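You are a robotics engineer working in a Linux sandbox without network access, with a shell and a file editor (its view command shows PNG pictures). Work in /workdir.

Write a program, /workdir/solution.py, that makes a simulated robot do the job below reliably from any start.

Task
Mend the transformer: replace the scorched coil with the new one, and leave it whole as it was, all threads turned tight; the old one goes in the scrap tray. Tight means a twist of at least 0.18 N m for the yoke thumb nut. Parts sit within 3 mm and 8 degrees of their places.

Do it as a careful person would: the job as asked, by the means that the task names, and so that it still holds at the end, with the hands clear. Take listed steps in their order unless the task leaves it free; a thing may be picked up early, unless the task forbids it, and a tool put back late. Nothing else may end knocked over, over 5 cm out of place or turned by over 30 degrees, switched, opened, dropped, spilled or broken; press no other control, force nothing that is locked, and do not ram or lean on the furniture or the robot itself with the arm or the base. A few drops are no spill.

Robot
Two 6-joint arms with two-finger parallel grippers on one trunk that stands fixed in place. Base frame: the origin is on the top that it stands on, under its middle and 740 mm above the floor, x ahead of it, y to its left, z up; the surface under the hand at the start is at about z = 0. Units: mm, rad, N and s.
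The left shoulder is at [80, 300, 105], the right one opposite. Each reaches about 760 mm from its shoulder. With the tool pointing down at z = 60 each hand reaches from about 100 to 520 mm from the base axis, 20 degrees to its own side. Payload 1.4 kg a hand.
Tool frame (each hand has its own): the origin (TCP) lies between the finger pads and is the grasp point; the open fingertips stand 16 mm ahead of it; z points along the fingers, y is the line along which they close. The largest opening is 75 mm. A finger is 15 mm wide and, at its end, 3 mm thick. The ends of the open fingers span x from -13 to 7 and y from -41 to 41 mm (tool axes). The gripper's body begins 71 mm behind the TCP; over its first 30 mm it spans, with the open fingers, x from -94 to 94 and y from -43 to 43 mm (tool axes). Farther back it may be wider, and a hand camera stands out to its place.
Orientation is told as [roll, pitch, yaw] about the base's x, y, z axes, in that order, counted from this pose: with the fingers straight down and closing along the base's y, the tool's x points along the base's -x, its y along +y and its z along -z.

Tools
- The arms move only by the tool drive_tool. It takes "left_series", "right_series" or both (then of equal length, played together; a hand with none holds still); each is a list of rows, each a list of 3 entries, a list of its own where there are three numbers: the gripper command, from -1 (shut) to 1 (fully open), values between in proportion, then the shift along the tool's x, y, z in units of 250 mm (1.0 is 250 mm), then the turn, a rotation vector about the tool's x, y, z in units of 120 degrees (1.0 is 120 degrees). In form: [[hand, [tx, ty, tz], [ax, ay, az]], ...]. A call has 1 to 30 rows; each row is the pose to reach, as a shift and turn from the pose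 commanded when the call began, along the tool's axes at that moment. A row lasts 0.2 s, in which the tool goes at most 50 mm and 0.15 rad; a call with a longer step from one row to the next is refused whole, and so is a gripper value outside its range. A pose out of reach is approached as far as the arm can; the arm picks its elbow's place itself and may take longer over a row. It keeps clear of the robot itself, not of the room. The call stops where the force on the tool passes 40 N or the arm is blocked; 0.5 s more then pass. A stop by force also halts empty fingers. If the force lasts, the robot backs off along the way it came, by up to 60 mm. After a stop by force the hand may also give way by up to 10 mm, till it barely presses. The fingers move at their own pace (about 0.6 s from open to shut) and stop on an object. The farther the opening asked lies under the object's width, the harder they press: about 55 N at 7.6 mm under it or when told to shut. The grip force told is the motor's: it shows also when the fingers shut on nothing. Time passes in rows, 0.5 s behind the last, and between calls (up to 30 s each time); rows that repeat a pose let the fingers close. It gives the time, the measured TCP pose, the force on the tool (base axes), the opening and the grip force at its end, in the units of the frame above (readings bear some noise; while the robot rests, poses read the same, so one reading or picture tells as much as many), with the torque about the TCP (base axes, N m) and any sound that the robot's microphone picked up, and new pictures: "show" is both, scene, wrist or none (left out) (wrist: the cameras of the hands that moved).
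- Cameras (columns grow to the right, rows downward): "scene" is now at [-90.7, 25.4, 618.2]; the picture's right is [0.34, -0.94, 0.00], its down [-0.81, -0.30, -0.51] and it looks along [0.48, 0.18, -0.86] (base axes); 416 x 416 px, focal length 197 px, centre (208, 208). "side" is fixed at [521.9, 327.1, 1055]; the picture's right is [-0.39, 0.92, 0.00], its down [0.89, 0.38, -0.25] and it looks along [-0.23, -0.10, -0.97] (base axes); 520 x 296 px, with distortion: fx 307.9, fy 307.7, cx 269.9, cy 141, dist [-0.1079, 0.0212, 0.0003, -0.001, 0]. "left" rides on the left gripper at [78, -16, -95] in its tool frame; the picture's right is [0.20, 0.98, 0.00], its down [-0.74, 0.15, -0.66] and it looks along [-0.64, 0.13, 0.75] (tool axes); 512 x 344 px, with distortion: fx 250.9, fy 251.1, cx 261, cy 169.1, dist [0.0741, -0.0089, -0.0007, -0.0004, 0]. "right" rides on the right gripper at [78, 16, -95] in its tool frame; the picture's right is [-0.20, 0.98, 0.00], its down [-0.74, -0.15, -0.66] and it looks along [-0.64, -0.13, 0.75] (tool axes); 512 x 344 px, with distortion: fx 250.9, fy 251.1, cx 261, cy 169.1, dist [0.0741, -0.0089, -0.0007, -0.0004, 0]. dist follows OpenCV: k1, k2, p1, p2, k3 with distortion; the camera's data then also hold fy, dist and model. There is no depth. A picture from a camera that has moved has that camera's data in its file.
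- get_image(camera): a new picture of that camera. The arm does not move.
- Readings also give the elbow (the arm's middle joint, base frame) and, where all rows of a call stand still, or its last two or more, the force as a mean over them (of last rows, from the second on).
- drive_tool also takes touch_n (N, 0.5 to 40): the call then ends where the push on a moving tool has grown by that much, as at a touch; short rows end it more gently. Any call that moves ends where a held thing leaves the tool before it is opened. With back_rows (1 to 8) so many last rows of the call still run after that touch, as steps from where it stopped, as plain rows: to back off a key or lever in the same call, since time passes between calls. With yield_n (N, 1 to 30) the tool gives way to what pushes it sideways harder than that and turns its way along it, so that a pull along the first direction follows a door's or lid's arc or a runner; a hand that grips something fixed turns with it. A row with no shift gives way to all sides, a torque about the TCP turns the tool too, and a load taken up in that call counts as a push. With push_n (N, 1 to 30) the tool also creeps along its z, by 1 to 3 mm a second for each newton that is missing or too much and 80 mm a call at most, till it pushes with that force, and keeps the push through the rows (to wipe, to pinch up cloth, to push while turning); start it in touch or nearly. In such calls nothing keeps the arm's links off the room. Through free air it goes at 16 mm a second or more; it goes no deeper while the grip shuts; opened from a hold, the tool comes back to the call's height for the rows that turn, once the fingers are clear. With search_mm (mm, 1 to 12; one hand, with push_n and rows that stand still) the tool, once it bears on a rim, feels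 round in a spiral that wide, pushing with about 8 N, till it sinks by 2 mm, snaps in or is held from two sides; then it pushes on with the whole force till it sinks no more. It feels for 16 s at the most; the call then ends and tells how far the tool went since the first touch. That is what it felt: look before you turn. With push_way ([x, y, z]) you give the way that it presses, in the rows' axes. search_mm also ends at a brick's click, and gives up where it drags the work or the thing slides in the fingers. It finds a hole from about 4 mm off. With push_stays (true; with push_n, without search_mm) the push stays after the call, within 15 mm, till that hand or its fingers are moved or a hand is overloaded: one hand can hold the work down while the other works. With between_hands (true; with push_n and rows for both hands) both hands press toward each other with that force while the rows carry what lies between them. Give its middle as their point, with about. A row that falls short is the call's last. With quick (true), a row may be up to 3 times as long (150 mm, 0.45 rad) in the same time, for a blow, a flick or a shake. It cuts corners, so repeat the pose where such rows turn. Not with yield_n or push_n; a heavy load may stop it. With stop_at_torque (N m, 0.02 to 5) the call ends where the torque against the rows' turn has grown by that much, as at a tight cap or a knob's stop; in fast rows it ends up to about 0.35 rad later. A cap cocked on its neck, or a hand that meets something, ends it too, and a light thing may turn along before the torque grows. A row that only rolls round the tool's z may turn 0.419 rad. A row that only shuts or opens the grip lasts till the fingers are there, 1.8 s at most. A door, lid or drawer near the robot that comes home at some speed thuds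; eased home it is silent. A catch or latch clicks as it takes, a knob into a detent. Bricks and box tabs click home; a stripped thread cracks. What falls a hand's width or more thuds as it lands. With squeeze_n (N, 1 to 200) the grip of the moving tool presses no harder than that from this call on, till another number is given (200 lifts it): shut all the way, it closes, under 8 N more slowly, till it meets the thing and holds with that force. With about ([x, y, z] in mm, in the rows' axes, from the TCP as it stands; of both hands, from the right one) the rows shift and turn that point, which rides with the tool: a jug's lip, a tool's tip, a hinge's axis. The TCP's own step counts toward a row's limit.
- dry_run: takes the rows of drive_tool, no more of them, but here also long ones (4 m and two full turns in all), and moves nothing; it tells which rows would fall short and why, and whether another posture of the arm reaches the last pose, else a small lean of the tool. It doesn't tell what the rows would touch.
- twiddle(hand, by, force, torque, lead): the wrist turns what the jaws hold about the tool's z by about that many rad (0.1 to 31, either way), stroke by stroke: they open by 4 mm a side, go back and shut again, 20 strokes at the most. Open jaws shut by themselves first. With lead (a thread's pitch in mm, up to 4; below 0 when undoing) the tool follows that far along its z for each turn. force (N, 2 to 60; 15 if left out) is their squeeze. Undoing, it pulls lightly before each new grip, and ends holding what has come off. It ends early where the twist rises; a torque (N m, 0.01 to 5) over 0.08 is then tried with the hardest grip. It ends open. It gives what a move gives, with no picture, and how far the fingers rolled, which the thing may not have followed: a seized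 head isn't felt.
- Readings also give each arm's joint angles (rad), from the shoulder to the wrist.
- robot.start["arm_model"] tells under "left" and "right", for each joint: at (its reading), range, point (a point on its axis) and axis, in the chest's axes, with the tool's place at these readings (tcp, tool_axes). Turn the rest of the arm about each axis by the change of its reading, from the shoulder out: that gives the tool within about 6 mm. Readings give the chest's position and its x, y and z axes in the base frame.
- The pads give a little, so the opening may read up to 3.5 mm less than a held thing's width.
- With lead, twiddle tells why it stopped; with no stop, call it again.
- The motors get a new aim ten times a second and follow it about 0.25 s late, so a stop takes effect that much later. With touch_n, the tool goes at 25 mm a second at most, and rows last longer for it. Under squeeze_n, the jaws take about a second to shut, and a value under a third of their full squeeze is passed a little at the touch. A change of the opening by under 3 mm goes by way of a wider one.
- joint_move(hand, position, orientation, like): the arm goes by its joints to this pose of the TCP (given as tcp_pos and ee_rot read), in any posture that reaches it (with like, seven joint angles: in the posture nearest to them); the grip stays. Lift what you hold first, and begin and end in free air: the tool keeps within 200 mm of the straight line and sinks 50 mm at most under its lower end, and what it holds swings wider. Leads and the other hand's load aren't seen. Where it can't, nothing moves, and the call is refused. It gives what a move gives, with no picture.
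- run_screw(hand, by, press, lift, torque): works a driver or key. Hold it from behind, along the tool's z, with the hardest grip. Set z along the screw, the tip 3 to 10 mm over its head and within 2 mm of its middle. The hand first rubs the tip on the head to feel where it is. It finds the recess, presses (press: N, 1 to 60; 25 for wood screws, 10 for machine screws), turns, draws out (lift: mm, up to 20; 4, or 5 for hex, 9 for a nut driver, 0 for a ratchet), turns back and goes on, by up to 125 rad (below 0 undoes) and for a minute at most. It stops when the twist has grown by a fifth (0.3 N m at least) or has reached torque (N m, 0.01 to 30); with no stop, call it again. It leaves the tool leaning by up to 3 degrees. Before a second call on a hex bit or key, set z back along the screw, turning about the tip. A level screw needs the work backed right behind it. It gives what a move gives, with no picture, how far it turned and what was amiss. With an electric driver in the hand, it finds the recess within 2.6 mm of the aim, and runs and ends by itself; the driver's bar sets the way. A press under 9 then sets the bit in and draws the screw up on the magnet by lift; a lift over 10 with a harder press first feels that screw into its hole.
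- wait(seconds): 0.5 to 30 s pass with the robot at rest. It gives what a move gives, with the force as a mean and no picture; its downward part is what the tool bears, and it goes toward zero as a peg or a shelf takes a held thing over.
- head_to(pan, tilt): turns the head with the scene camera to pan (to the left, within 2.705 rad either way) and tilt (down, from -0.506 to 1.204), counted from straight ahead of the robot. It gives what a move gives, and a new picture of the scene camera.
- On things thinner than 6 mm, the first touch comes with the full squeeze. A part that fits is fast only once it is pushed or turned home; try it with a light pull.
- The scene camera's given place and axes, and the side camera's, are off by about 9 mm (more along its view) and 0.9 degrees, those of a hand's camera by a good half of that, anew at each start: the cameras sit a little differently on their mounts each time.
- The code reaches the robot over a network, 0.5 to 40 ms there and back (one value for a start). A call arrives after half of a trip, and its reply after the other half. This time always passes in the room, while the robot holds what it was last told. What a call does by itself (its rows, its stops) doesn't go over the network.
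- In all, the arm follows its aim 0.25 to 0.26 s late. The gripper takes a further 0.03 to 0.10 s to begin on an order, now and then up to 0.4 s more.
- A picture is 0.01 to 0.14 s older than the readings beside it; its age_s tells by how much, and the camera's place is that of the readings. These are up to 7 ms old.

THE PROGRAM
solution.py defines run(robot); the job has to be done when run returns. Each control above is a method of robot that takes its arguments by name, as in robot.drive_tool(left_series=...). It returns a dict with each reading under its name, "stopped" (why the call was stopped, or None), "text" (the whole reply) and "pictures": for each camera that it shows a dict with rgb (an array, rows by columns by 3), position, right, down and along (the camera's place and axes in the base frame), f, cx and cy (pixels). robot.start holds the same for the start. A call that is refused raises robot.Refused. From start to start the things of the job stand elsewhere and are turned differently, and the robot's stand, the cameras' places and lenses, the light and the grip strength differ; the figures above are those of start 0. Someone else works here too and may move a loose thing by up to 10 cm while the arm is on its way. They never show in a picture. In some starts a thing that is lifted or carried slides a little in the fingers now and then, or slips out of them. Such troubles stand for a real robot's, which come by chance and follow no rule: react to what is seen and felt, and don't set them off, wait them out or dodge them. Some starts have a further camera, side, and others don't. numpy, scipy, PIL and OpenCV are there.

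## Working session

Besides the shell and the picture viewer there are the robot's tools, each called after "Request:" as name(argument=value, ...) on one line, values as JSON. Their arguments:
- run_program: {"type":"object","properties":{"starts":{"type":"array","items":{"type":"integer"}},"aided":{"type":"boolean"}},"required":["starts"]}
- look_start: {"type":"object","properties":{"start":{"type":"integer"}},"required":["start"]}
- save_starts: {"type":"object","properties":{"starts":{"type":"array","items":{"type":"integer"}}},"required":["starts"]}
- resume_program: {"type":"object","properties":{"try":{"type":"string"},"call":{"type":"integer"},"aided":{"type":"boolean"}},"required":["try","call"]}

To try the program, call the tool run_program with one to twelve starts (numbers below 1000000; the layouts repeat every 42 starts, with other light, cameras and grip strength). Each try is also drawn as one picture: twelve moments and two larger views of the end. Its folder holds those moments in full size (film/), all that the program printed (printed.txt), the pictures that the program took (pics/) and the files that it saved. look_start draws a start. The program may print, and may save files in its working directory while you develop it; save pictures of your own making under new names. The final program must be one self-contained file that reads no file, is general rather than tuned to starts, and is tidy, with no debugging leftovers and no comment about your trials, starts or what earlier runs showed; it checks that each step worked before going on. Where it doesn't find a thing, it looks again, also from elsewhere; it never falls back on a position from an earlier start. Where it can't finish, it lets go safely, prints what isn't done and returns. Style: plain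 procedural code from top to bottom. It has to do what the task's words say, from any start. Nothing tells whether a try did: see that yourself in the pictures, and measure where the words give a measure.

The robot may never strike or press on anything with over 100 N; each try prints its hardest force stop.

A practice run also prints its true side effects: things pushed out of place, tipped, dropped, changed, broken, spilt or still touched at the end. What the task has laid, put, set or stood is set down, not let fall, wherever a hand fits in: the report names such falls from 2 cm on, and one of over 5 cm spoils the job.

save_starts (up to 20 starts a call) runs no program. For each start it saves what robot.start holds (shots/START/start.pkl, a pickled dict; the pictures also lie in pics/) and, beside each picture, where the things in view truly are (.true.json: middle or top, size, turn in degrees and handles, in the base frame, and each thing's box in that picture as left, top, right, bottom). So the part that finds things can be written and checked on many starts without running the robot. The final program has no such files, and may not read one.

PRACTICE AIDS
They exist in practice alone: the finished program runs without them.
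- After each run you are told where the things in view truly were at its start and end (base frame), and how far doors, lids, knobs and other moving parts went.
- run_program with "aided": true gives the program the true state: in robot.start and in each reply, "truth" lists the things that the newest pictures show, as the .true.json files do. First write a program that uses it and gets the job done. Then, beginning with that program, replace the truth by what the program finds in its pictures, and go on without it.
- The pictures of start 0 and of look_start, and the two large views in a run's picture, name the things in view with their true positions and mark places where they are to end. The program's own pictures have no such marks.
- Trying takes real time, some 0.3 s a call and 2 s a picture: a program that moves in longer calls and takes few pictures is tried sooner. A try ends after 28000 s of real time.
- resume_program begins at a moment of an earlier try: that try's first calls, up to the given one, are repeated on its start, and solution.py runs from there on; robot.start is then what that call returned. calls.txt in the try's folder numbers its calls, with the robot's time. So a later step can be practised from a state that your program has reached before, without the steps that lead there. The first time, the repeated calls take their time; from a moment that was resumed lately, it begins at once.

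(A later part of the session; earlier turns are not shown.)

```bash
cd /workdir && cat src/f_*.py
```

```text
# ---------------------------------------------------------------- finding things with a hand's camera

HAND_DOUBT = np.array([3, 3, 3, 0.012, 0.012, 0.012])  # how far a hand may be from where it is believed to be
PLANE = np.mgrid[-300:900:5, -900:900:5, 0:1].transpose(1, 2, 3, 0)[:, :, 0].astype(float)


def place_camera(arm, view):
    """Note where the camera was for this picture, by what is now known of the arm, and what it held before it."""
    view["hand"] = forward(arm, view["joints"] + arm["offset"])[0]
    view["camera"] = view["hand"] @ arm["mount"]
    view["fingers"] = [(fingers(round(view["gap"]), 1.5), inv(arm["mount"]))]
    return view


def look(arm):
    view = make_view(drive(arm, [arm["aim"]], show="wrist")["pictures"][arm["name"]])
    view.update(joints=arm["joints"], gap=arm["gap"])
    return place_camera(arm, view)


def in_the_way(view, others):
    back = inv(view["camera"])
    return view["fingers"] + [(body, back @ place) for body, place in others]


def hand_spread(view, place, hand):
    """How the likely errors of the hand's pose show as twists of a thing at this place."""
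    return adjoint(inv(place) @ view["hand"] @ pose((-20, 0, -50))) * hand


def locate(view, body, guess, own, hand, others):
    """Fit a shape near `guess`, given the likely errors of its own pose and of the hand's."""
    spread = np.c_[np.diag(own), hand_spread(view, guess, hand)]
    spread = np.linalg.cholesky(spread @ spread.T + 1e-10 * np.eye(6))
    guess, others = inv(view["camera"]) @ guess, in_the_way(view, others)
    seen, found, information = fine_fit(view, body, rough_fit(view, body, guess, others, spread), others, spread, guess)
    return view["camera"] @ seen, found, information


def patches(view, thing):
    """The places over the bench where the picture has most of a thing's paints."""
    ahead = carry(inv(view["camera"]), PLANE + UP * thing["mark"][2])
    pixels = project(view, ahead)
    shown = within(view, pixels) & (norm(ahead[..., :2], axis=-1) < 1.5 * ahead[..., 2])
    share = cv2.GaussianBlur(read(view["paint"][thing["paints"]].sum(0), pixels) * shown, (0, 0), thing["spot"] / 5)
    peaks = (share == cv2.dilate(share, np.ones((7, 7)))) & (share > 0.04)
    return PLANE[peaks][np.argsort(-share[peaks])[:8]]


def spot(things, view, thing, doubt):
    """Search a whole picture for a thing that stands upright on the bench. Gives how sure that is, and the fit."""
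    body, others = body_of(things, thing), surroundings(things, thing)
    back, hiding = inv(view["camera"]), in_the_way(view, others)
    own = np.r_[[thing["spot"] / 3 + 3] * 2, 0, 0, 0, 0.15]
    guesses = [flat(*patch, yaw) @ pose(np.multiply(thing["mark"], (-1, -1, 0))) for patch in patches(view, thing)
               for yaw in np.arange(0, 2 * np.pi / thing["turns"] - 0.01, np.pi / 9)]
    guesses.sort(key=lambda guess: -match(view, body, back @ guess, hiding))
    best = (0.0, None, None)
    for guess in guesses[:3] + [guess @ flat(0, 0, 0, np.pi) for guess in guesses[:1] if thing["turns"] == 1]:
        place, found, information = locate(view, body, guess, own, HAND_DOUBT * doubt, others)
        sure = found * match(view, body, back @ place, hiding)
        log('   spot', thing['name'], show(place), round(found, 2), round(sure, 2))
        if sure > best[0] and lowest(body, place) > -6 * doubt and lean_of(place) < 0.15:
            best = (sure, place, information)
    return best


def calibrate_camera(arm, views):
    """Find how the camera sits on its mount, from the outline of the open fingers."""
    guess, spread = inv(arm["mount"]), adjoint(arm["mount"]) * (3, 3, 6, 0.005, 0.005, 0.005)
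    fits = []
    for view in views:
        body = fingers(round(view["gap"], 1))
        fits.append(fine_fit(view, body, rough_fit(view, body, guess, [], spread), [], spread, guess))
    best = sorted(fits, key=lambda fit: -fit[1])[:3]
    log('fingers', np.array([f[1] for f in fits]), six(twist_of(best[0][0] @ arm['mount'])))
    if best[1][1] > 0.5:
        arm["mount"] = inv(guess @ twist(np.median([twist_of(inv(guess) @ fit[0]) for fit in best], axis=0)))


def learn_offsets(arm, view, place, information):
    """Refine the joints' reading errors from where the arm's landmark is seen: one step of a Kalman filter.
    Its state is those errors and the landmark's x, y and yaw. Gives the landmark's corrected place."""
    if arm["anchor"] is None:
        arm["anchor"] = flat(place[0, 3], place[1, 3], 0, yaw_of(place))
        arm["doubt"] = block_diag(arm["doubt"][:6, :6], np.diag(np.square([50, 50, 0.3])))
    anchor, tcp, from_hand = arm["anchor"], view["hand"][:3, 3], inv(view["hand"]) @ place
    error = anchor @ inv(place)
    miss = np.r_[carry(error, tcp) - tcp, turn_of(error[:3, :3])]
    slope = np.c_[forward(arm, view["joints"] + arm["offset"])[1], -np.eye(6)[:, :2],
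                  -np.r_[np.cross(UP, tcp - anchor[:3, 3]), UP]]
    lever = adjoint(pose(-tcp) @ place)
    noise = np.diag(np.square([0.8] * 3 + [0.006] * 3)) + 4 * lever @ inv(information + 1e-3 * np.eye(6)) @ lever.T
    doubt = arm["doubt"] + np.diag(np.square([0.0005] * 6 + [0.1, 0.1, 0.001]))
    weight = inv(slope @ doubt @ slope.T + noise)
    if miss @ weight @ miss > 60:
        arm["anchor"] = None
        return place
    step = doubt @ slope.T @ weight @ miss
    arm["doubt"] = doubt - doubt @ slope.T @ weight @ slope @ doubt
    arm["offset"] = arm["offset"] + step[:6]
    arm["anchor"] = flat(anchor[0, 3] + step[6], anchor[1, 3] + step[7], 0, yaw_of(anchor) + step[8])
    arm["pose"] = forward(arm, arm["joints"] + arm["offset"])[0]
    return place_camera(arm, view)["hand"] @ from_hand


def follow_load(things, arm, view):
    """Correct by a picture how the hand's load sits in the fingers, in which it may slide and swivel."""
    load, others = arm["load"], in_the_way(view, surroundings(things))
    body, first, last = load["thing"]["body"], inv(arm["mount"]) @ load["seized"], inv(arm["mount"]) @ load["in_hand"]
    spread = adjoint(inv(load["seized"])) * (1.2, 0.7, 4, 0.012, 0.05, 0.012)
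    seen, found, _ = fine_fit(view, body, rough_fit(view, body, last, others, spread), others, spread, first)
    log('  load', round(found, 2), 'slid', six(twist_of(arm['mount'] @ seen @ inv(load["seized"]))))
    if found > 0.45:
        load["in_hand"] = arm["mount"] @ seen


def watch(things, arm, thing, doubt=1.0):
    """Take a picture, and correct by it the place of this thing and how the hand's load sits in the fingers."""
    view, load = look(arm), arm["load"]
    thing = things["transformer"] if mounted(thing) else thing
    body, others = body_of(things, thing), surroundings(things, thing)
    held = [(load["thing"]["body"], arm["pose"] @ load["in_hand"])] if load else []
    own = np.array([1, 1, 0, 0, 0, 0.5 / body["size"][0]]) * doubt ** 2
    own[:3] += thing["fallen"]
    place, found, information = locate(view, body, thing["place"], own, HAND_DOUBT * doubt, others + held)
    log('  watch', thing['name'], round(found, 2), show(place), arm['offset'] * 1000)
    shown = [(body, place)]
    if found < 0.52:
        overlay(view, shown, 'lost')
        thing["missing"] = True
        thing["fallen"] |= "rests" in thing and arm["landmark"] == "transformer"
        raise Setback(f"the {thing['name']} isn't where it was")
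    thing["place"] = place
    if load:
        follow_load(things, arm, view)
        shown.append((load['thing']['body'], arm["pose"] @ load["in_hand"]))
        log('     on thing', six(twist_of(inv(place) @ arm["pose"] @ load["in_hand"])))
    overlay(view, shown, 'watch')
    if thing["name"] == arm["landmark"] and not thing["fallen"] and not (load and load["thing"]["name"] == "yoke"):
        place = learn_offsets(arm, view, place, information)
    thing["place"] = place if thing["name"] == "transformer" else settled(thing, place)
    return view


def seen_on_seat(things, view, part, rise):
    """Where a part shows on the transformer, counted from its seat; None if it isn't seated at about this rise."""
    seat = things["transformer"]["place"] @ part["seat"]
    place, found, _ = locate(view, part["body"], lifted(seat, rise), (1.5, 1.5, 2.5, 0.02, 0.02, 0.03),
                             np.zeros(6), surroundings(things, part))
    on = inv(seat) @ place
    log('  on seat', part['name'], round(found, 2), six(twist_of(on)))
    seated = found > 0.5 and norm(on[:2, 3]) < 3 and abs(on[2, 3] - rise) < 3 and lean_of(on) < 0.07
    return on if seated else None


def note_seated(things, arm, part, doubt):
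    """Look whether a loose part is on its leg or its studs, and note it there if so."""
    view = watch(things, arm, things["transformer"], doubt)
    for rise in (THREAD, 1.5) if "thread" in part else (0.0,):
        on = seen_on_seat(things, view, part, rise)
        if on is not None:
            play = flat(on[0, 3], on[1, 3], 0, yaw_of(on)) if part["turns"] == 4 else np.eye(4)
            part.update(place=None, rise=rise, play=play, missing=False, fallen=False)
            return True
    return False


# ---------------------------------------------------------------- finding a part that may lie anyhow

def skin(body, count=240):
    """Points spread over a shape's surface, with their normals and paints."""
    points, paints = [], []
    for axes in Rotation.random(60, RANDOM).as_matrix():
        seen = pose((0, 0, 2000), axes)
        rays = np.c_[RANDOM.uniform(-1, 1, (300, 2)) * norm(body["size"]) / 2000, np.ones(300)]
        depth, hit = cast(body, seen, rays)
        points += list(carry(inv(seen), (rays * depth[:, None])[np.isfinite(depth)]))
        paints += list(body["paints"][hit[np.isfinite(depth)]])
    pick = RANDOM.permutation(len(points))[:count]
    points, alone = np.array(points)[pick], [(body, np.eye(4))]
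    normals = np.array([clearance(alone, points + 0.01 * e) - clearance(alone, points) for e in np.eye(3)]).T
    return points, normals / norm(normals, axis=1)[:, None], np.array(paints)[pick]


def surprises(arm, view, room):
    """On a coarse grid of pixels: how much better each paint explains the picture than the known things do, and
    the depth of those things."""
    height, width = view["rgb"].shape[:2]
    pixels = np.mgrid[0:height:2, 0:width:2].transpose(1, 2, 0)[..., ::-1].astype(float)
    lens = np.array([[view["f"], 0, view["cx"]], [0, view["fy"], view["cy"]], [0, 0, 1]])
    ways = cv2.undistortPoints(pixels.reshape(-1, 1, 2), lens, view["dist"])[:, 0]
    rays = np.c_[ways, np.ones(len(ways))]
    depth = view["camera"][2, 3] / np.maximum(-rays @ view["camera"][2, :3], 0.05)
    paint = np.where(crowding(arm, carry(view["camera"], rays * depth[:, None])) < 0.6, BENCH, OTHER)
    for body, seen in in_the_way(view, room):
        reach, hit = cast(body, seen, rays)
        paint, depth = np.where(reach < depth, body["paints"][hit], paint), np.minimum(reach, depth)
    paint, likely = paint.reshape(pixels.shape[:2]), view["paint"][:, ::2, ::2]
    expected = np.array([cv2.dilate(np.uint8(paint == k), np.ones((5, 5))) for k in range(OTHER + 1)])
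    gains = np.float32(0.8 * likely + 0.2 - 1.2 * (likely * expected).sum(0))
    gains = np.where(expected[OTHER], gains * 0.4 - 0.25, gains)
    return np.array([cv2.GaussianBlur(gain, (0, 0), 1) for gain in gains]), depth.reshape(paint.shape)


def gain_at(view, gains, depth, paints, points):
    """The gain of a paint at the pixel of each point, or 0 where it is hidden; and its depth."""
    ahead = carry(inv(view["camera"]), points)
    pixels = project(view, ahead)
    shown = within(view, pixels, 1) & (np.abs(ahead[..., :2]).max(-1) < 1.5 * ahead[..., 2])
    x, y = np.moveaxis(np.rint(pixels / 2 * shown[..., None]).astype(int), -1, 0)
    return gains[paints, y, x] * (shown & (ahead[..., 2] < depth[y, x] + 6)), np.maximum(ahead[..., 2], 20)


def likely_poses(arm, views, part, room):
    """For each way in which a part may rest, the pose in which it covers most of what the known things don't explain."""
    points, normals, paints = skin(part["body"])
    points, sights = points - UP * part["middle"], [(view, *surprises(arm, view, room)) for view in views]

    def merit(states, roll):
        """A state is the part's middle, its roll beyond `roll`, its pitch and its yaw."""
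        axes = Rotation.from_euler("xyz", states[:, 3:] + (roll, 0, 0)).as_matrix().transpose(0, 2, 1)
        places, total = points @ axes + states[:, None, :3], 0
        for view, gains, depth in sights:
            gain, ahead = gain_at(view, gains, depth, paints, places)
            facing = np.maximum(((normals @ axes) * (view["camera"][:3, 3] - places)).sum(-1), 0)
            total = total + (np.where(places[..., 2] < -5, -1, gain) * facing / ahead ** 3).sum(1)
        return total * np.exp(-0.3 * (states[:, 3:5] ** 2).sum(1))

    cells = np.vstack([PLANE.reshape(-1, 3) + UP * z for z in range(10, 130, 15)])
    votes = sum(gain_at(view, gains[part["paints"]].max(0)[None], depth, 0, cells)[0] for view, gains, depth in sights)
    best = np.argsort(-votes)[:20000]
    best = best[(votes[best] > 0.1) & ((cells[best, 2] < 30) | (clearance(room, cells[best]) < part["spot"] + 10))]
    steps, poses = np.r_[1, 1, 1, part["sway"] / part["body"]["size"][[1, 0]], 1 / part["body"]["size"][0]], []
    for roll in part["rests"] if len(best) else ():
        middles = cells[RANDOM.choice(best, 3000, p=votes[best] ** 4 / np.sum(votes[best] ** 4))]
        states = np.c_[middles, RANDOM.normal(0, 0.15 * part["sway"], (3000, 2)), RANDOM.uniform(0, 2 * np.pi, 3000)]
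        states = states[np.argsort(-merit(states, roll))[:20]]
        for size in np.geomspace(9, 1, 24):
            moves = RANDOM.normal(size=(20, 20, 6)) * steps * size * np.linspace(0, 1, 20)[:, None, None]
            merits = merit((states + moves).reshape(-1, 6), roll).reshape(20, 20)
            states = (states + moves)[merits.argmax(0), np.arange(20)]
        state = states[merits.max(0).argmax()]
        poses.append(pose(state[:3], Rotation.from_euler("xyz", state[3:] + (roll, 0, 0)).as_matrix())
                     @ pose(-UP * part["middle"]))
        log('   likely', round(roll, 1), show(poses[-1]), round(merits.max() * 1000, 2))
    return poses


def likeness(view, body, place, room):
    """How well a shape's outline fits the picture, at the best of some small shifts."""
    seen, shifts = inv(view["camera"]) @ place, np.mgrid[-7:8, -7:8].T.reshape(-1, 1, 2)
    points, outward, inner, outer = outline(view, body, seen, in_the_way(view, room))
    sides = [project(view, carry(seen, points + outward * k)) + shifts for k in (-1.5, 1.5)]
    return contrast(view["paint"], inner, outer, *sides).sum(1).max() / max(len(points), 20)


def fit_all(views, part, place, room):
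    """Fit a part to several pictures at once. Gives how sure that is, and its pose."""
    body = part["body"]
    for doubt in (3, 1.5):
        own, weights, pull = np.r_[1, 1, 1, 0.6 / body["size"][[1, 0, 0]]] * doubt, 0, 0
        for view in views:
            seen, found, information = locate(view, body, place, own, HAND_DOUBT, room)
            spread = hand_spread(view, place, HAND_DOUBT * 0.6)
            weight = found * inv(4 * inv(information + 1e-3 * np.eye(6)) + spread @ spread.T)
            weights, pull = weights + weight, pull + weight @ twist_of(inv(place) @ seen)
        place = place @ twist(np.linalg.solve(weights + np.diag(0.1 / own ** 2), pull))
    sure = []
    for view in views:
        seen, found, _ = locate(view, body, place, np.zeros(6), HAND_DOUBT * 0.7, room)
        sure.append(found * match(view, body, inv(view["camera"]) @ seen, in_the_way(view, room)))
    log('   fit', part['name'], show(place), np.array(sure))
    return sum(sure) / (np.count_nonzero(sure) + 0.5), place


def unravel(things, arm, views, part):
    """The pose of a part that may lie anyhow, and how sure it is."""
    room, fits = surroundings(things, part), [(0.0, None)]
    for place in likely_poses(arm, views, part, room):
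        middle = pose(carry(place, UP * part["middle"]))
        guesses = [turned @ inv(middle) @ place for turned in turnings(middle, 24)]
        guess = max(guesses, key=lambda guess: sum(likeness(view, part["body"], guess, room) for view in views))
        fits.append(fit_all(views, part, guess, room))
    return max(fits, key=lambda fit: fit[0])


# ---------------------------------------------------------------- looking round

def lookout(arm, way, yaw):
    """A pose close to the arm's base from which the camera overlooks the bench."""
    return aloft(arm, leaned(arm, pose(arm["base"] + heading(way) * 140) @ gripping(165, yaw), 0.15))


def withdraw(arm):
    travel(arm, lookout(arm, 0, 0))


def sweep(arm):
    """Draw the hand in, and take pictures of the bench all round the arm."""
    inward, grip = -np.sign(arm["base"][1]), arm["grip"]
    if not arm["views"]:
        set_gap(arm, 10)
    travel(arm, lookout(arm, azimuth(arm, arm["pose"]), yaw_of(arm["pose"][:3, :3] @ DOWN_AXES)))
    arm["grip"], views = grip, []
    for way, yaw in ((0.3, -1.2), (0.3, -0.45), (0.3, 0.3), (0.9, 0.9), (1.3, 1.6)):
        travel(arm, lookout(arm, way * inward, yaw * inward))
        views.append(look(arm))
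    if not arm["views"]:
        calibrate_camera(arm, views)
    arm["views"] += views
    return views


def viewpoint(things, arm, point, side, near):
    """A free pose from which the camera looks at a point from this side; if `near`, as low as the room allows."""
    room, way, choices = surroundings(things), azimuth(arm, pose(point)), []
    for height in (point[2] + 40, point[2] + 75, 165) if near else (165,):
        for drawn_in in range(0, 400, 40):
            ground = point * (1, 1, 0) - heading(way + side) * 0.35 * (height - point[2]) - heading(way) * drawn_in
            hand = pose(ground) @ gripping(height, way + side)
            hand = aloft(arm, hand) if height >= 165 else hand
            cramped = np.clip(1 - clearance(room, carry(hand, HAND)) / 35, 0, 2).sum() * (height < 165)
            if radius(arm, hand) > 120 and in_reach(arm, hand) and not behind_trunk(arm, hand):
                choices.append((crowding(arm, hand_points(arm, hand)).sum() + 5 * cramped + height / 100
                                + drawn_in / 60 + max(0, radius(arm, hand) - 350) / 40, hand))
    return min(choices, key=lambda choice: choice[0], default=(0, lookout(arm, way, way + side)))[1]


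def look_at(things, arm, point, near=False):
    """Pictures of a point from three sides."""
    arm["grip"], views = 1.0, []
    for side in (0, 1.2, -1.2):
        travel(arm, viewpoint(things, arm, point, side, near))
        views.append(look(arm))
    return views


def examine(things, arm, part, views):
    """Look in these pictures for a part that may lie anyhow, and then make sure of it from close by."""
    sure, place = unravel(things, arm, views, part)
    log('unravel far', part['name'], round(sure, 2), place is not None and show(place))
    if sure > 0.12:
        views = look_at(things, arm, carry(place, UP * part["middle"]), "thread" in part)
        sure, place = unravel(things, arm, views, part)
        log('unravel near', part['name'], round(sure, 2), place is not None and show(place))
    if place is not None: [overlay(v, [(part['body'], place)], 'fall%d' % k) for k, v in enumerate(views)]
    if sure > 0.25:
        part.update(place=settled(part, place), missing=False)
    return sure > 0.25


def pick_out(things, arm, thing, views):
    """Look for a thing in these pictures of the arm, and note its place. Tells whether it was found."""
    views = [place_camera(arm, view) for view in views]
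    if thing["fallen"]:
        return examine(things, arm, thing, views)
    sightings = [(*spot(things, view, thing, 2 if arm["landmark"] else 4), view) for view in views]
    sure, place, information, view = max(sightings, key=lambda sighting: sighting[0])
    log('pick out', thing['name'], arm['name'], np.array([s[0] for s in sightings]), place is not None and show(place))
    if place is not None: overlay(view, [(body_of(things, thing), place)], 'spot_' + thing['name'][:4].strip())
    if sure < 0.25:
        return False
    if arm["landmark"] in (None, thing["name"]):
        arm.update(landmark=thing["name"], anchor=None)
        place = learn_offsets(arm, view, place, information)
    thing.update(place=settled(thing, place), missing=False)
    thing.setdefault("home", thing["place"])
    return True


def refresh(things, arm):
    for view in arm["views"]:
        place_camera(arm, view)
    update_map(arm, things)


def search(things, arms, thing):
    """Look for a thing all over the bench, with one arm after the other."""
    for arm in arms:
        views = sweep(arm)
        refresh(things, arm)
        found = pick_out(things, arm, thing, views)
        refresh(things, arm)
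        withdraw(arm)
        if found:
            return
    raise Setback(f"the {thing['name']} is nowhere to be seen")


def survey(things, arms):
    """Find the things, put the arm that is nearer to the transformer first, and learn its reading errors."""
    core = things["transformer"]
    search(things, arms, core)
    arms.sort(key=lambda arm: radius(arm, core["place"]))
    arm = arms[0]
    if arm["landmark"] is None:
        search(things, [arm], core)
    for along, yaw in ((0, 0), (70, 1.2), (-70, -1.2)):
        over = core["place"] @ pose((along, 0, 0))
        yaw += azimuth(arm, over)
        travel(arm, aloft(arm, flat(*(over[:2, 3] - 25 * heading(yaw)[:2])) @ gripping(165, yaw)))
        if along == 0 and not pick_out(things, arm, core, [look(arm)]):
            raise Setback("the transformer isn't where it was")
        arm["views"].append(watch(things, arm, core, 2.5))
    for name in ("tray", "new coil"):
        if not pick_out(things, arm, things[name], arm["views"]):
            withdraw(arm)
            search(things, arms[::-1], things[name])
    refresh(things, arm)
```

```bash
cd /workdir && cat src/g_*.py; cat dev/wrap.py dev/x10.py dev/x13.py
```

```text
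# ---------------------------------------------------------------- choosing grips and places

def opening(part):
    return min(75, part["width"] + 22)


def scraping(room, hand, gap):
    """How close the fingers and the rest of the hand come to the bench and the things on it."""
    corners = np.vstack([hand[:3, 3] + UP * 500] + [carry(place, body["edges"][::7, :3]) for body, place in room])
    corners = corners[norm(corners - carry(hand, -UP * 35), axis=1) < 80]
    cost = np.clip(1 - clearance([(fingers(gap), hand)], corners) / 3.5, 0, 3).sum() / 2
    for points, margin in ((fingers(gap)["edges"][::6, :3], 3.5), (HAND[HAND[:, 2] < -40], 8.0)):
        points = carry(hand, points)
        cost += np.clip(1 - np.minimum(clearance(room, points), points[:, 2]) / margin, 0, 3).sum() * margin / 4
    return cost


def awkwardness(arm, room, part, hand, rise):
    """How cramped and how far out of reach a pose of the hand is, together with the one `rise` above it."""
    return sum(crowding(arm, hand_points(arm, place)).sum() + scraping(room, place, opening(part))
               + 100 * max(0, 0.045 - posture(arm, place)[1]) for place in (hand, lifted(hand, rise)))


def goals(things, arm, part, where):
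    """The poses in which a part may end on the transformer or in the tray."""
    if where == "transformer":
        return turnings(things[where]["place"] @ lifted(part["seat"], part.get("thread", 0)), part["turns"])
    tray = things[where]["place"]
    return turnings(pose(UP * TRAY_FLOOR - heading(azimuth(arm, tray)) * 10) @ tray, 12)


def best_goal(things, arm, part, where, grasp):
    """The handiest of those poses with this grasp, and its cost. All else being equal, the part isn't turned."""
    room, rise = surroundings(things, part), part["entry"] + 6 if where == "transformer" else 10
    return min(((awkwardness(arm, room, part, goal @ grasp, rise) + 0.3 * (k > 0), goal)
                for k, goal in enumerate(goals(things, arm, part, where))), key=lambda choice: choice[0])


def askew(arm, hand):
    return abs(wrap(yaw_of(hand[:3, :3] @ DOWN_AXES) - azimuth(arm, hand)))


def plan_grasp(things, arm, part, where):
    """The tool's pose on a part that suits both its present place and the one it is to go to."""
    place, room, choices = place_of(things, part), surroundings(things, part), []
    for tilt in np.arange(-0.3, 0.85 if where == "bench" and not mounted(part) else 0.45, 0.1):
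        later = 0 if where == "bench" else best_goal(things, arm, part, where, gripping(part["grip"], 0, tilt))[0]
        for grasp in [turned @ gripping(part["grip"], 0, tilt) for turned in turnings(np.eye(4), part["turns"])]:
            now = awkwardness(arm, room, part, place @ grasp, part["entry"] + 6 if mounted(part) else 25)
            choices.append((now + later + 4 * abs(tilt) + 0.15 * askew(arm, place @ grasp), grasp))
    cost, grasp = min(choices, key=lambda choice: choice[0])
    log('grasp', part['name'], where, round(cost, 2), 'yaw', round(yaw_of(grasp[:3, :3] @ DOWN_AXES), 2), 'tilt', round(np.arccos(-grasp[2, 2]), 2))
    return grasp


def plan_righting(things, arm, part):
    """For a part that has toppled: a grasp, and the roll nearest to upright at which it can then be set down."""
    place, room, choices = part["place"], surroundings(things, part), []
    roll = np.arctan2(place[2, 1], place[2, 2])
    long = part["body"]["size"][0] > 35
    for side in np.arange(0, 2 * np.pi - 0.01, np.pi / 2 if long else 0.1):
        for yaw in (0, np.pi) if long else (-np.pi / 2, np.pi / 2):
            grasp = rolled(part, side) @ gripping(part["grip"] + 6 * long, yaw)
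            slant = np.arccos(np.clip(-(place @ grasp)[2, 2], -1, 1))
            if slant > 0.9:
                continue
            now = awkwardness(arm, room, part, place @ grasp, 25) + slant + 0.15 * askew(arm, place @ grasp)
            for left in np.linspace(0, roll, 25):
                hand = lying(part, left) @ grasp
                if hand[2, 2] < -0.5 and scraping([], hand, part["width"] + 4) < 0.3:
                    choices.append((now + 6 * max(0, abs(left) - 0.2), grasp, left))
                    break
    if not choices:
        raise Setback(f"the {part['name']} lies so that it can't be gripped")
    cost, grasp, left = min(choices, key=lambda choice: choice[0])
    log('righting', part['name'], round(cost, 2), 'roll', round(roll, 2), '->', round(left, 2), 'hand', show(place @ grasp @ pose(axes=DOWN_AXES)))
    return grasp, left


def free_place(things, arm, user):
    """A free place on the bench for the arm's load, from which the arm `user` can take it again."""
    load, room = arm["load"], surroundings(things)
    part, rest = load["thing"], lying(load["thing"], load["roll"])
    half_x, half_y = part["body"]["size"][:2] + 12
    foot = np.array([(x, y, 5) for x in np.linspace(-half_x, half_x, 2 + int(half_x / 15)) for y in (-half_y, half_y)])
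    grasp, choices = rest @ load["grasp"], []
    for reach in range(170, 400, 20):
        for way in np.arange(-1.7, 1.7, 0.08):
            middle = pose(user["base"] + heading(way) * reach)
            later = crowding(user, hand_points(user, middle @ gripping(part["grip"], way))).sum() * (user is not arm)
            way_there = np.linspace(arm["pose"][:3, 3] * (1, 1, 0), middle[:3, 3], 14) + UP * 8
            carrying = apart(middle, arm["pose"]) * (0.001 + 0.008 * np.mean(clearance(room, way_there) < 25))
            for yaw in (-1.6, -1.1, -0.55, 0, 0.55, 1.1, 1.6):
                place = middle @ flat(0, 0, 0, azimuth(arm, middle) + yaw - yaw_of(grasp[:3, :3] @ DOWN_AXES))
                hand, feet = hand_points(arm, place @ grasp), carry(place, foot)
                cost = (crowding(arm, hand).sum() + 2 * crowding(user, feet).sum() + later + 0.15 * abs(yaw)
                        + np.sum(np.clip(1 - clearance(room, np.vstack([hand, feet])) / 45, 0, 2) ** 2)
                        + apart(place, things["transformer"]["place"]) / 1500 + carrying
                        + max(0, radius(arm, place) - 300) / 200 + max(0, reach - 300) / 200)
                choices.append((cost, place))
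    choices.sort(key=lambda choice: choice[0])
    for cost, place in choices[:600]:
        if in_reach(arm, place @ grasp, lifted(place @ grasp, 25)) and not behind_trunk(user, place):
            log('free place', part['name'], round(cost, 2), show(place))
            return place @ rest
    raise Setback(f"there is no free place for the {part['name']}")


def behind_trunk(arm, place):
    """Whether the arm would come close to the robot's trunk in reaching for this place."""
    return min(norm(point) for point in np.linspace(arm["base"][:2], place[:2, 3], 30)) < 105


def plan_strokes(things, arm, nut):
    """The least tilt of the hand that gives long strokes on a nut, and the yaws between which they run."""
    place = things["transformer"]["place"] @ lifted(nut["seat"], THREAD + nut["entry"] + 3)
    best = (0.0, 0.0, 0.0)
    for tilt in np.arange(0, 0.56, 0.08):
        low = None
        for yaw in azimuth(arm, place) - yaw_of(place) + np.linspace(-1.85, 1.85, 21):
            if in_reach(arm, place @ gripping(nut["grip"], yaw, tilt)):
                low = yaw if low is None else low
                best = max(best, (tilt, low, yaw), key=lambda strokes: round(strokes[2] - strokes[1], 2))
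            else:
                low = None
        if best[2] - best[1] > 2.5:
            break
    log('strokes', np.array(best), 'radius', round(radius(arm, place)))
    if best[2] - best[1] < 0.7:
        raise Setback(f"the {nut['name']} is out of reach")
    return best


# ---- dev only
import pickle, time, traceback
np.set_printoptions(precision=2, suppress=True, linewidth=220)
LOGF = open('log.txt', 'w'); LOG = []; NCALL = [0]; LAST = [None]; START = [None]
def log(*a): print(*a, file=LOGF, flush=True)
class Spy:
    def __init__(s, robot): s.r = robot; s.start = robot.start; s.Refused = robot.Refused; LAST[0] = START[0] = robot.start
    def __getattr__(s, name):
        def call(**kw):
            try: r = getattr(s.r, name)(**kw)
            except s.Refused as e:
                log('REFUSED', name, e); raise
            NCALL[0] += 1; LAST[0] = r
            h = kw.get('hand') or kw.get('camera') or ('left' if 'left_series' in kw else 'right')
            if h not in ('left', 'right'): h = 'left'
            opts = {k: v for k, v in kw.items() if not k.endswith('series')}
            n = len(kw.get(h + '_series', []))
            extra = [l for l in r['text'].split('\n') if l and not l.startswith(('left_', 'right_', 'chest', 'head', 'clock', 'left joints', 'right joints', 'stops so'))]
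            if name != 'get_image':
                log('#%d' % NCALL[0], name, h, n, opts, 't', r.get('clock'), 'p', r.get(h + '_tcp_pos'), r.get(h + '_ee_rot'), 'F', r.get(h + '_contact_force'), 'T', r.get(h + '_torque'), 'gap', r.get(h + '_finger_gap'), r.get(h + '_grasp_force'), extra)
            else: log('#%d' % NCALL[0], 'image', kw['camera'], 't', r.get('clock'))
            LOG.append(dict(n=NCALL[0], name=name, kw=kw, r=r))
            return r
        return call
def truth(name, r=None):
    return [t for t in (r or LAST[0]).get('truth', []) if t['name'] == name and 'centre' in t]
def true_flat(name, r=None, k=0):
    t = truth(name, r)[k]
    return flat(*t['centre'][:2], t['foot_top_z'][0], np.radians(t['yaw']))
def show(m): return '(%.1f %.1f %.1f | yaw %.1f lean %.1f)' % (*m[:3, 3], np.degrees(yaw_of(m)), np.degrees(lean_of(m)))
def six(v): return '[%.1f %.1f %.1f | %.1f %.1f %.1f]' % (*v[:3], *np.degrees(v[3:]))
def overlay(view, items, name, k=2):
    im = cv2.resize((255 * (view['rgb'][:, :, ::-1] / 255.) ** 0.7).astype(np.uint8), None, fx=k, fy=k, interpolation=cv2.INTER_CUBIC)
    back = inv(view['camera'])
    for (body, place), col in zip(items, [(0, 255, 255), (255, 0, 255), (255, 255, 0), (0, 255, 0)]):
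        others = view.get('fingers', []) + [(b, back @ p) for b, p in items if b is not body]
        uv = (project(view, carry(back @ place, outline(view, body, back @ place, others)[0])) + .5) * k - .5
        for u in uv: cv2.circle(im, (int(round(u[0] * 4)), int(round(u[1] * 4))), 3, col, -1, cv2.LINE_AA, 2)
    cv2.imwrite('o_%03d_%s.jpg' % (NCALL[0], name), im)
def draw_map(arm, things, marks=()):
    im = np.hstack([cv2.resize(np.uint8(255 - 255 * arm['crowding'][k][::-1, ::-1]), None, fx=3, fy=3, interpolation=cv2.INTER_NEAREST) for k in (0, 3, 7)])
    cv2.imwrite('map_%s_%03d.png' % (arm['name'], NCALL[0]), im)
def strip(o):
    if isinstance(o, dict): return {k: (None if k in ('robot', 'solids') else strip(v)) for k, v in o.items()}
    if isinstance(o, (list, tuple)): return type(o)(strip(v) for v in o)
    return o
def checkpoint(*objs):
    pickle.dump(strip(objs), open('cp_%d.pkl' % NCALL[0], 'wb')); log('CHECKPOINT', NCALL[0])
def restore(robot, run, n):
    objs = pickle.load(open('/workdir/runs/%s/cp_%d.pkl' % (run, n), 'rb')); NCALL[0] = n
    def put(o):
        if isinstance(o, dict):
            if 'robot' in o: o['robot'] = robot
            for k, v in o.items():
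                if k != 'robot': put(v)
        if isinstance(o, (list, tuple)):
            for v in o: put(v)
    put(objs); return objs
job = run
def run(robot):
    try: main(Spy(robot))
    except Exception: log(traceback.format_exc()); print(traceback.format_exc()[-900:])
    pickle.dump(LOG, open('log.pkl', 'wb'))
def save(things, arms, k):
    keep = [(a.pop('robot'), [v.pop('paint') for v in a['views']]) for a in arms]
    sol = {n: t.pop('solids') for n, t in things.items() if 'solids' in t}
    for a in arms:
        for v in a['views']: v['rgb'] = v['rgb'].astype(np.uint8)
    pickle.dump((things, arms, k), open('cp_%d.pkl' % NCALL[0], 'wb')); log('CHECKPOINT', NCALL[0], 'next step', k)
    for a, (r, ps) in zip(arms, keep):
        a['robot'] = r
        for v, p in zip(a['views'], ps): v['paint'] = p; v['rgb'] = v['rgb'].astype(np.float32)
    for n in sol: things[n]['solids'] = sol[n]
def resume(robot, run, n):
    things, arms, k = pickle.load(open('/workdir/runs/%s/cp_%d.pkl' % (run, n), 'rb')); NCALL[0] = n
    fresh = make_things()
    for name, t in things.items(): t.update({key: v for key, v in fresh[name].items() if key not in ('place', 'rise', 'missing', 'fallen', 'play', 'tight') or key not in t})
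    for a in arms:
        a['robot'] = robot
        for v in a['views']:
            w = make_view(dict(rgb=v['rgb'], position=(0, 0, 0), right=(1, 0, 0), down=(0, 1, 0), along=(0, 0, 1), f=1, cx=0, cy=0)); v['paint'], v['rgb'] = w['paint'], w['rgb']
    return things, arms, k
def main(robot):
    job(robot)
def go(things, arms, first):
    for k, (_, step, *what) in list(enumerate(STEPS))[first:]:
        try: persist(things, arms, step, *what)
        except Setback as e:
            log('GAVE UP', e); print('gave up at', what); break
        save(things, arms, k + 1)
    clear_away(things, arms)
# drop drill: lets go of the load at chosen moments
DR = np.random.default_rng(int(time.time()) % 100000)
PLAN = {'first nut': 3, 'second nut': 1, 'yoke': 3, 'old coil': 1, 'new coil': 2}
LEFT = dict(PLAN); PHASE = [0]
follow0 = follow
def follow(arm, postures, rest=1, free=True):
    load = arm['load']
    if load and LEFT[load['thing']['name']] > 0 and not load['roll'] and underside(arm, arm['pose']) > 15 and DR.random() < 0.45:
        LEFT[load['thing']['name']] -= 1
        k = int(DR.integers(1, len(postures) + 1))
        if k > 3: follow0(arm, postures[:k - 3], 0, False)
        aims, last = [], arm['aim']
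        for aim in lead(arm, postures[max(k - 3, 0):k + 2]):
            count = row_count(last, aim, 48, 0.145); aims += [between(last, aim, (j + 1) / count) for j in range(count)]; last = aim
        drive(arm, aims, load['thing']['width'] + 6)
        log('DROP', load['thing']['name'], 'from', show(arm['pose'] @ load['in_hand']))
        drive(arm, [arm['aim']] * 2)
        drive(arm, [arm['aim']], 0)
        log('NOT DROPPED'); return
    return follow0(arm, postures, rest, free)
examine0 = examine
def examine(things, arm, part, views):
    r = examine0(things, arm, part, views)
    tn = {'yoke': 'core yoke', 'old coil': 'scorched coil', 'new coil': 'new coil'}.get(part['name'], 'yoke thumb nut')
    log('EXAMINED', r, part['name'], carry(part['place'], UP * part['middle']), show(part['place']), 'TRUE', [(t['centre'], t['yaw'], t['tilt']) for t in truth(tn)])
    return r
def main(robot):
    things, arms = make_things(), [make_arm(robot, n) for n in ('left', 'right')]
    for k, (_, step, *what) in enumerate(STEPS[:8]):
        if k == 6: LEFT.update({'yoke': 2, 'first nut': 2})
        try: persist(things, arms, step, *what)
        except Setback as e:
            log('GAVE UP', e); print('gave up at', what); break
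        save(things, arms, k + 1)
```

```bash
cd /workdir && cat src/h_*.py
```

```text
# ---------------------------------------------------------------- turning the nuts

TIGHT, FIRM = 0.36, 0.5  # the twist that a nut needs and the one it is turned to: N m as read, with the friction


def approach(things, arm, part, grasp):
    """Bring the open fingers round a part, looking at it on the way."""
    planned = place_of(things, part)
    hand, arm["grip"] = planned @ grasp, opening(part) / 37.5 - 1
    travel(arm, aloft(arm, hand @ pose(-UP * np.clip(SAFE_HEIGHT - hand[2, 3], 0, 130))))
    for height, doubt in ((part["body"]["size"][2] + 24 - part["grip"] + 8 * part["fallen"], 2.5), (0, 1), (0, 1)):
        watch(things, arm, part, doubt)
        if apart(place_of(things, part), planned) > 40:
            raise Setback(f"the {part['name']} has been moved")
        alike = turnings(place_of(things, part), 180 if "thread" in part and part["fallen"] else part["turns"])
        place = max(alike, key=lambda turned: turned[:3, 0] @ planned[:3, 0])
        if not mounted(part):
            part["place"] = place
        move(arm, lifted(place @ grasp, height))


def check_grip(arm, part):
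    if not -5.5 < arm["gap"] - part["width"] < 3:
        raise Setback(f"the fingers have missed the {part['name']}")


def stroke(things, arm, nut, yaws, rises, tilt, gap, spin=0.37, **options):
    """Set the fingers to `gap`, then turn the hand about a nut's stud."""
    seat = things["transformer"]["place"] @ nut["seat"]
    count = max(1, int(np.ceil(abs(yaws[1] - yaws[0]) / spin)))
    postures = [posture(arm, eased(arm, seat @ gripping(nut["grip"] + rise, yaw, tilt)))[0]
                for yaw, rise in np.linspace(*zip(yaws, rises), count + 1)[1:]]
    drive(arm, [arm["aim"]] + lead(arm, postures), gap, quick=True, **options)
    if arm["stopped"] and "stop_at_torque" not in options:
        raise Setback(f"the {nut['name']} doesn't turn: {arm['stopped']}")
    if gap == 0 and arm["gap"] < nut["width"] - 10:
        nut.update(place=place_of(things, nut), rise=None, missing=True, fallen=True)
    if gap == 0:
        check_grip(arm, nut)


def comes_free(things, arm, nut, grasp):
    """Pull lightly at the nut in the fingers, and tell whether it comes along."""
    hand, height = place_of(things, nut) @ grasp, arm["pose"][2, 3]
    move(arm, lifted(hand, 8), 4, free=False)
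    log('  pull', round(arm["pose"][2, 3] - height, 1))
    if arm["pose"][2, 3] - height > 4:
        return True
    move(arm, hand, 4, free=False)
    return False


def unscrew(things, arm, nut):
    """Turn a nut off its thread. Gives the grasp in which the fingers then hold it."""
    tilt, low, high = plan_strokes(things, arm, nut)
    approach(things, arm, nut, gripping(nut["grip"], low, tilt))
    gain, grasp = (high - low) / (2 * np.pi) * PITCH, gripping(nut["grip"], high, tilt)
    for count in range(int(2 * THREAD / gain)):
        rises = (nut["rise"], min(nut["rise"] + gain, THREAD))
        stroke(things, arm, nut, (low, high), rises, tilt, 0)
        nut["rise"] = rises[1]
        if nut["rise"] == THREAD and comes_free(things, arm, nut, grasp):
            return grasp
        if count % 4 == 0:
            watch(things, arm, nut)
        stroke(things, arm, nut, (high, low), (nut["rise"],) * 2, tilt, 42)
    raise Setback(f"the {nut['name']} doesn't come off")


def follow_nut(things, arm, nut):
    """Look at a nut that is being turned down, and note it if it has stayed higher than was reckoned."""
    view = watch(things, arm, nut)
    on = seen_on_seat(things, view, nut, nut["rise"])
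    on = seen_on_seat(things, view, nut, THREAD) if on is None else on
    if on is not None and on[2, 3] > nut["rise"] + 1.8:
        nut["rise"] = min(THREAD, on[2, 3] - 0.5)


def turn_tight(things, arm, nut, yaw, tilt):
    """Turn a seated nut on in small steps till it is firm or the fingers slip. Tells whether it is tight then."""
    watch(things, arm, nut)
    move(arm, place_of(things, nut) @ gripping(nut["grip"], yaw, tilt))
    set_gap(arm, 0)
    check_grip(arm, nut)
    last, most = 0.0, 0.0
    for turned in np.arange(1, 19) * 0.035:
        stroke(things, arm, nut, (yaw, yaw - turned), (nut["rise"],) * 2, tilt, None, 1.0)
        last, most = arm["torque"][2], max(most, (last + arm["torque"][2]) / 2)
        log('  twist', last)
        if most > FIRM:
            break
    log('TIGHT' if most >= TIGHT else 'NOT TIGHT', most)
    if most < TIGHT:
        stroke(things, arm, nut, (yaw - turned, yaw), (nut["rise"],) * 2, tilt, 42)
        nut["rise"] -= turned * PITCH / (2 * np.pi)
    return most >= TIGHT


def turn_down(things, arm, nut, least):
    """Turn a nut down its stud till it is tight or, by the count of its turns, at the rise `least`."""
    tilt, low, high = plan_strokes(things, arm, nut)
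    approach(things, arm, nut, gripping(nut["grip"], high, tilt))
    lead_per_rad = PITCH / (2 * np.pi)
    for count in range(int(3 * THREAD / lead_per_rad / (high - low))):
        end = max(low, high - (nut["rise"] - least) / lead_per_rad)
        rises = np.array([nut["rise"], nut["rise"] - (high - end) * lead_per_rad])
        press = 3 if rises[0] > THREAD - PITCH else 0
        stroke(things, arm, nut, (high, end), rises - press, tilt, 0, 0.37 if rises[1] > 1.3 else 0.135,
               stop_at_torque=0.25)
        hand, midway, stopped = inv(place_of(things, nut)) @ arm["pose"], (end + high) / 2, arm["stopped"]
        yaw = midway + wrap(yaw_of(hand[:3, :3] @ DOWN_AXES) - midway)
        nut["rise"] -= (high - yaw) * lead_per_rad
        log('  rise', round(nut["rise"], 2))
        if stopped:
            relax(arm)
        if count % 4 == 3 or stopped:
            follow_nut(things, arm, nut)
        if stopped and nut["rise"] > 2.5:
            stroke(things, arm, nut, (yaw, high), (nut["rise"],) * 2, tilt, 0)
            nut["rise"] += (high - yaw) * lead_per_rad
            continue
        if nut["rise"] > least + 0.05:
            stroke(things, arm, nut, (yaw, high), (nut["rise"],) * 2, tilt, 42)
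            nut["tight"] = bool(stopped) and turn_tight(things, arm, nut, high, tilt)
        if nut["tight"] or nut["rise"] <= least + 0.05:
            relax(arm)
            set_gap(arm, 45)
            move(arm, lifted(arm["pose"], 22), free=False)
            return
    raise Setback(f"the {nut['name']} doesn't go down its thread")


# ---------------------------------------------------------------- taking and putting

def toppled(part):
    return not mounted(part) and lean_of(part["place"]) > 0.35


def pick_up(things, arm, part, where):
    """Take a part from the bench or off the transformer, in a grasp that suits `where` it is to go."""
    roll, miss = 0.0, np.zeros(3)
    if mounted(part) and "thread" in part:
        grasp = unscrew(things, arm, part)
    else:
        grasp, roll = plan_righting(things, arm, part) if toppled(part) else (plan_grasp(things, arm, part, where), 0)
        approach(things, arm, part, grasp)
        set_gap(arm, 0)
        check_grip(arm, part)
        miss = (inv(arm["pose"]) @ place_of(things, part) @ grasp)[:3, 3] * (1, 0, 1)
    place, seized = place_of(things, part), pose(miss) @ inv(grasp)
    rise = part["entry"] + 12 if mounted(part) else 25 if lies_free(things, part) else STUD_TOP + 10 - place[2, 3]
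    arm["load"] = {"thing": part, "where": where, "grasp": grasp, "roll": roll, "seized": seized, "in_hand": seized,
                   "sag": arm["sag"]}
    part.update(place=None, rise=None, fallen=False)
    move(arm, lifted(place @ grasp, rise), 5, free=False)
    update_map(arm, things)


def let_go(arm):
    """Open the fingers round a load that stands on something, and draw them clear of it."""
    load, arm["load"] = arm["load"], None
    part, arm["sag"] = load["thing"], load["sag"]
    part.update(place=arm["pose"] @ load["in_hand"], missing=True, fallen=True)
    relax(arm)
    set_gap(arm, part["width"] + (10 if load["roll"] else 18))
    way = -arm["pose"][:3, 2] if load["roll"] else UP
    move(arm, pose(way * (part["body"]["size"][2] + 26 - part["grip"])) @ arm["pose"], free=False)


def set_down(things, arm, user):
    """Set the load down in the tray, or on a free place of the bench from which the arm `user` can take it."""
    load, tray = arm["load"], things["tray"]
    part, grasp = load["thing"], load["grasp"]
    if load["where"] == "tray":
        travel(arm, aloft(arm, best_goal(things, arm, part, "tray", grasp)[1] @ grasp))
        watch(things, arm, tray, 2.5)
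        place = best_goal(things, arm, part, "tray", grasp)[1]
    else:
        place = free_place(things, arm, user)
        travel(arm, aloft(arm, place @ grasp))
        follow_load(things, arm, look(arm))
    hand = eased(arm, place @ inv(load["in_hand"]))
    hand = lifted(hand, lowest(part["body"], place) - lowest(part["body"], hand @ load["in_hand"]))
    travel(arm, lifted(hand, 60))
    move(arm, lifted(hand, 20))
    touch_down(arm, hand)
    log('set down', part['name'], show(arm["pose"] @ load["in_hand"]), round(arm["pose"][2, 3] - hand[2, 3], 1))
    let_go(arm)
    if not load["roll"]:
        part.update(missing=False, fallen=False, place=flat(*part["place"][:3, 3], yaw_of(part["place"])))
        try:
            watch(things, arm, part, 1.5)
        finally:
            part["fallen"] = part["missing"]


def rub(arm, middle, shifts):
    follow(arm, [posture(arm, eased(arm, pose(shift) @ middle))[0] for shift in shifts], free=False)


def feel_round(arm, middle, reach, start):
    """Rub the load to and fro through the tool pose `middle`, each time in a new direction."""
    rub(arm, middle, [heading(start + phase / 4) * reach * np.sin(phase) for phase in np.linspace(0, 4 * np.pi, 29)[1:]])


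def work_in(arm):
    """Let the yoke bear with its own weight, and rub it about, so that it doesn't hang on the studs' shoulders."""
    middle, arm["sag"] = arm["pose"], arm["load"]["sag"]
    lines = [way * 8 * np.sin(phase) for way in middle[:3, :2].T for phase in np.linspace(0, 2 * np.pi, 15)[1:]]
    rub(arm, middle, lines + [heading(phase) * (10 - phase / 2) for phase in np.linspace(0, 20, 45)])


def fit_on(things, arm):
    """Put the load on its leg or its studs."""
    load, core = arm["load"], things["transformer"]
    part, entry = load["thing"], load["thing"]["entry"]
    seat = inv(core["place"]) @ best_goal(things, arm, part, "transformer", load["grasp"])[1]
    ends = np.outer((-1, 1), part["body"]["size"] * (1, 0, 0))

    def hand(height):
        return core["place"] @ lifted(seat, height) @ inv(load["in_hand"])

    def seen():
        """How far the load is beside its seat, and how far its higher end is above it."""
        watch(things, arm, core)
        on = inv(core["place"] @ seat) @ arm["pose"] @ load["in_hand"]
        return norm(on[:2, 3]), carry(on, ends)[:, 2].max()

    travel(arm, aloft(arm, hand(0)))
    watch(things, arm, core, 2.5)
    for attempt in range(3):
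        for height in (entry + 13, entry + 7):
            move(arm, hand(height))
            watch(things, arm, core)
        middle = hand(0)
        move(arm, hand(entry - 6), 2.5, free=False)
        middle[2, 3], (beside, above) = arm["pose"][2, 3], seen()
        for k, start in enumerate((0, 0.4, 0.2, 0.6)):
            if above < entry - 2.5:
                break
            log('FEEL', k)
            feel_round(arm, lifted(middle, -3 - k), 3.5 + k, start + attempt)
            beside, above = seen()
        if above < entry - 2.5 and beside < 3.5:
            touch_down(arm, hand(0))
            if seen()[1] < 3:
                if part["name"] == "yoke":
                    work_in(arm)
                let_go(arm)
                if note_seated(things, arm, part, 1):
                    return
                raise Setback(f"the {part['name']} hasn't stayed on its seat")
        move(arm, lifted(arm["pose"], entry + 7 - above), 5, free=False)
    raise Setback(f"the {part['name']} doesn't go on")


# ---------------------------------------------------------------- the job

def lies_free(things, part):
    """Whether a part lies on the bench, clear of all other things."""
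    if mounted(part):
        return False
    outline_below = carry(part["place"], part["body"]["edges"][:, :3]) * (1, 1, 0) + UP * 2
    return clearance(surroundings(things, part), outline_below).min() > 8


def is_at(things, part, where):
    if where == "transformer" or mounted(part):
        return where == "transformer" and mounted(part)
    if where == "bench":
        return lies_free(things, part)
    middle = carry(inv(things["tray"]["place"]) @ part["place"], UP * part["middle"])
    return bool(np.all(np.abs(middle) < (55, 40, 37)))


def find_again(things, arms, thing):
    """Find a thing that isn't where it was, if that is so."""
    if not thing["missing"]:
        return
    if thing["fallen"]:
        arm, seat = arms[0], things["transformer"]["place"] @ thing["seat"]
        if apart(thing["place"], seat) < 50:
            travel(arm, aloft(arm, flat(*seat[:3, 3]) @ gripping(165 - seat[2, 3], azimuth(arm, seat))))
            if note_seated(things, arm, thing, 2.5):
                return
    arm = min(arms, key=lambda arm: radius(arm, thing["place"]) - 200 * (arm is arms[0]) + 200 * (not arm["views"]))
    if arm is not arms[0]:
        withdraw(arms[0])
    if not pick_out(things, arm, thing, look_at(things, arm, thing["place"][:3, 3] * (1, 1, 0) + UP * 20)):
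        withdraw(arm)
        search(things, arms, thing)
    elif arm is not arms[0]:
        withdraw(arm)


def take(things, arms, part, where):
    """Pick a part up. One that lies awkwardly is first put in a handy place, by the arm that is nearer to it."""
    arm = arms[0]
    far = not mounted(part) and (radius(arm, part["place"]) > 420 or behind_trunk(arm, part["place"]))
    if far:
        arm = min(arms, key=lambda arm: radius(arm, part["place"]))
    if arm is not arms[0]:
        withdraw(arms[0])
        if arm["landmark"] != part["name"]:
            search(things, [arm], part)
    refresh(things, arm)
    pick_up(things, arm, part, "bench" if far or toppled(part) else where)


def bring(things, arms, name, where):
    """Bring a part to the bench, the tray or the transformer."""
    part = things[name]
    for _ in range(8):
        if not any(arm["load"] for arm in arms):
            find_again(things, arms, part)
            if is_at(things, part, where):
                return
            take(things, arms, part, where)
        arm = arms[0] if arms[0]["load"] else arms[1]
        if arm["load"]["where"] == "transformer":
            fit_on(things, arm)
        else:
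            set_down(things, arm, arms[0])
        if arm is not arms[0]:
            withdraw(arm)
        update_map(arms[0], things)
    raise Setback(f"the {name} doesn't get to the {where}")


def screw_on(things, arms, name):
    """Put a nut on and run it down to the yoke, but no farther: alone, it would only lever the yoke's far end up."""
    bring(things, arms, name, "transformer")
    turn_down(things, arms[0], things[name], 0.1)


def tighten(things, arms, name):
    """Turn a nut tight. If it isn't within a turn past its seat, it may have stayed higher than was reckoned."""
    nut = things[name]
    bring(things, arms, name, "transformer")
    nut.update(tight=False, rise=max(nut["rise"], -0.5))
    turn_down(things, arms[0], nut, -1.2)
    if not nut["tight"]:
        raise Setback(f"the {name} doesn't get tight")


def back_off(arms):
    """After a setback: empty fingers open, and a hand that is low rises."""
    for arm in arms:
        if arm["views"]:
            relax(arm)
            if not arm["load"]:
                set_gap(arm, max(arm["gap"] + 18, 45))
            rise = SAFE_HEIGHT - underside(arm, arm["pose"])
            if rise > 10:
                move(arm, lifted(arm["pose"], min(60, rise)), free=False)


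def persist(things, arms, step, *what):
    """Do a step, trying it again after a setback."""
    for attempt in range(8):
        try:
            if attempt:
                back_off(arms)
                find_again(things, arms, things["transformer"])
                find_again(things, arms, things["tray"])
            log('STEP', step.__name__, what)
            return step(things, arms, *what)
        except Setback as setback:
            print(f"Setback: {setback}.")
            log('SETBACK', setback)
    raise Setback("it went wrong again and again")


def clear_away(things, arms):
    """Set down whatever a hand still holds, and draw the hands back."""
    for arm in arms:
        for _ in range(3):
            try:
                back_off([arm])
                if arm["load"]:
                    arm["load"]["where"] = "bench"
                    set_down(things, arm, arm)
                if arm["views"]:
                    withdraw(arm)
                break
            except Setback as setback:
                print(f"Setback: {setback}.")


STEPS = [("find the things", survey),
         ("take the first nut off", bring, "first nut", "bench"),
         ("take the second nut off", bring, "second nut", "bench"),
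         ("lift the yoke off", bring, "yoke", "bench"),
         ("put the scorched coil in the tray", bring, "old coil", "tray"),
         ("put the new coil on", bring, "new coil", "transformer"),
         ("put the yoke back", bring, "yoke", "transformer"),
         ("screw the first nut on", screw_on, "first nut"),
         ("screw the second nut on", screw_on, "second nut"),
         ("tighten the second nut", tighten, "second nut"),
         ("tighten the first nut", tighten, "first nut")]


def run(robot):
    things, arms = make_things(), [make_arm(robot, name) for name in ("left", "right")]
    report = "The transformer is mended."
    for count, (_, *step) in enumerate(STEPS):
        try:
            persist(things, arms, *step)
            save(things, arms, count + 1)
        except Setback:
            report = "Not done: " + "; ".join(title for title, *_ in STEPS[count:]) + "."
            break
    clear_away(things, arms)
    print(report)
```

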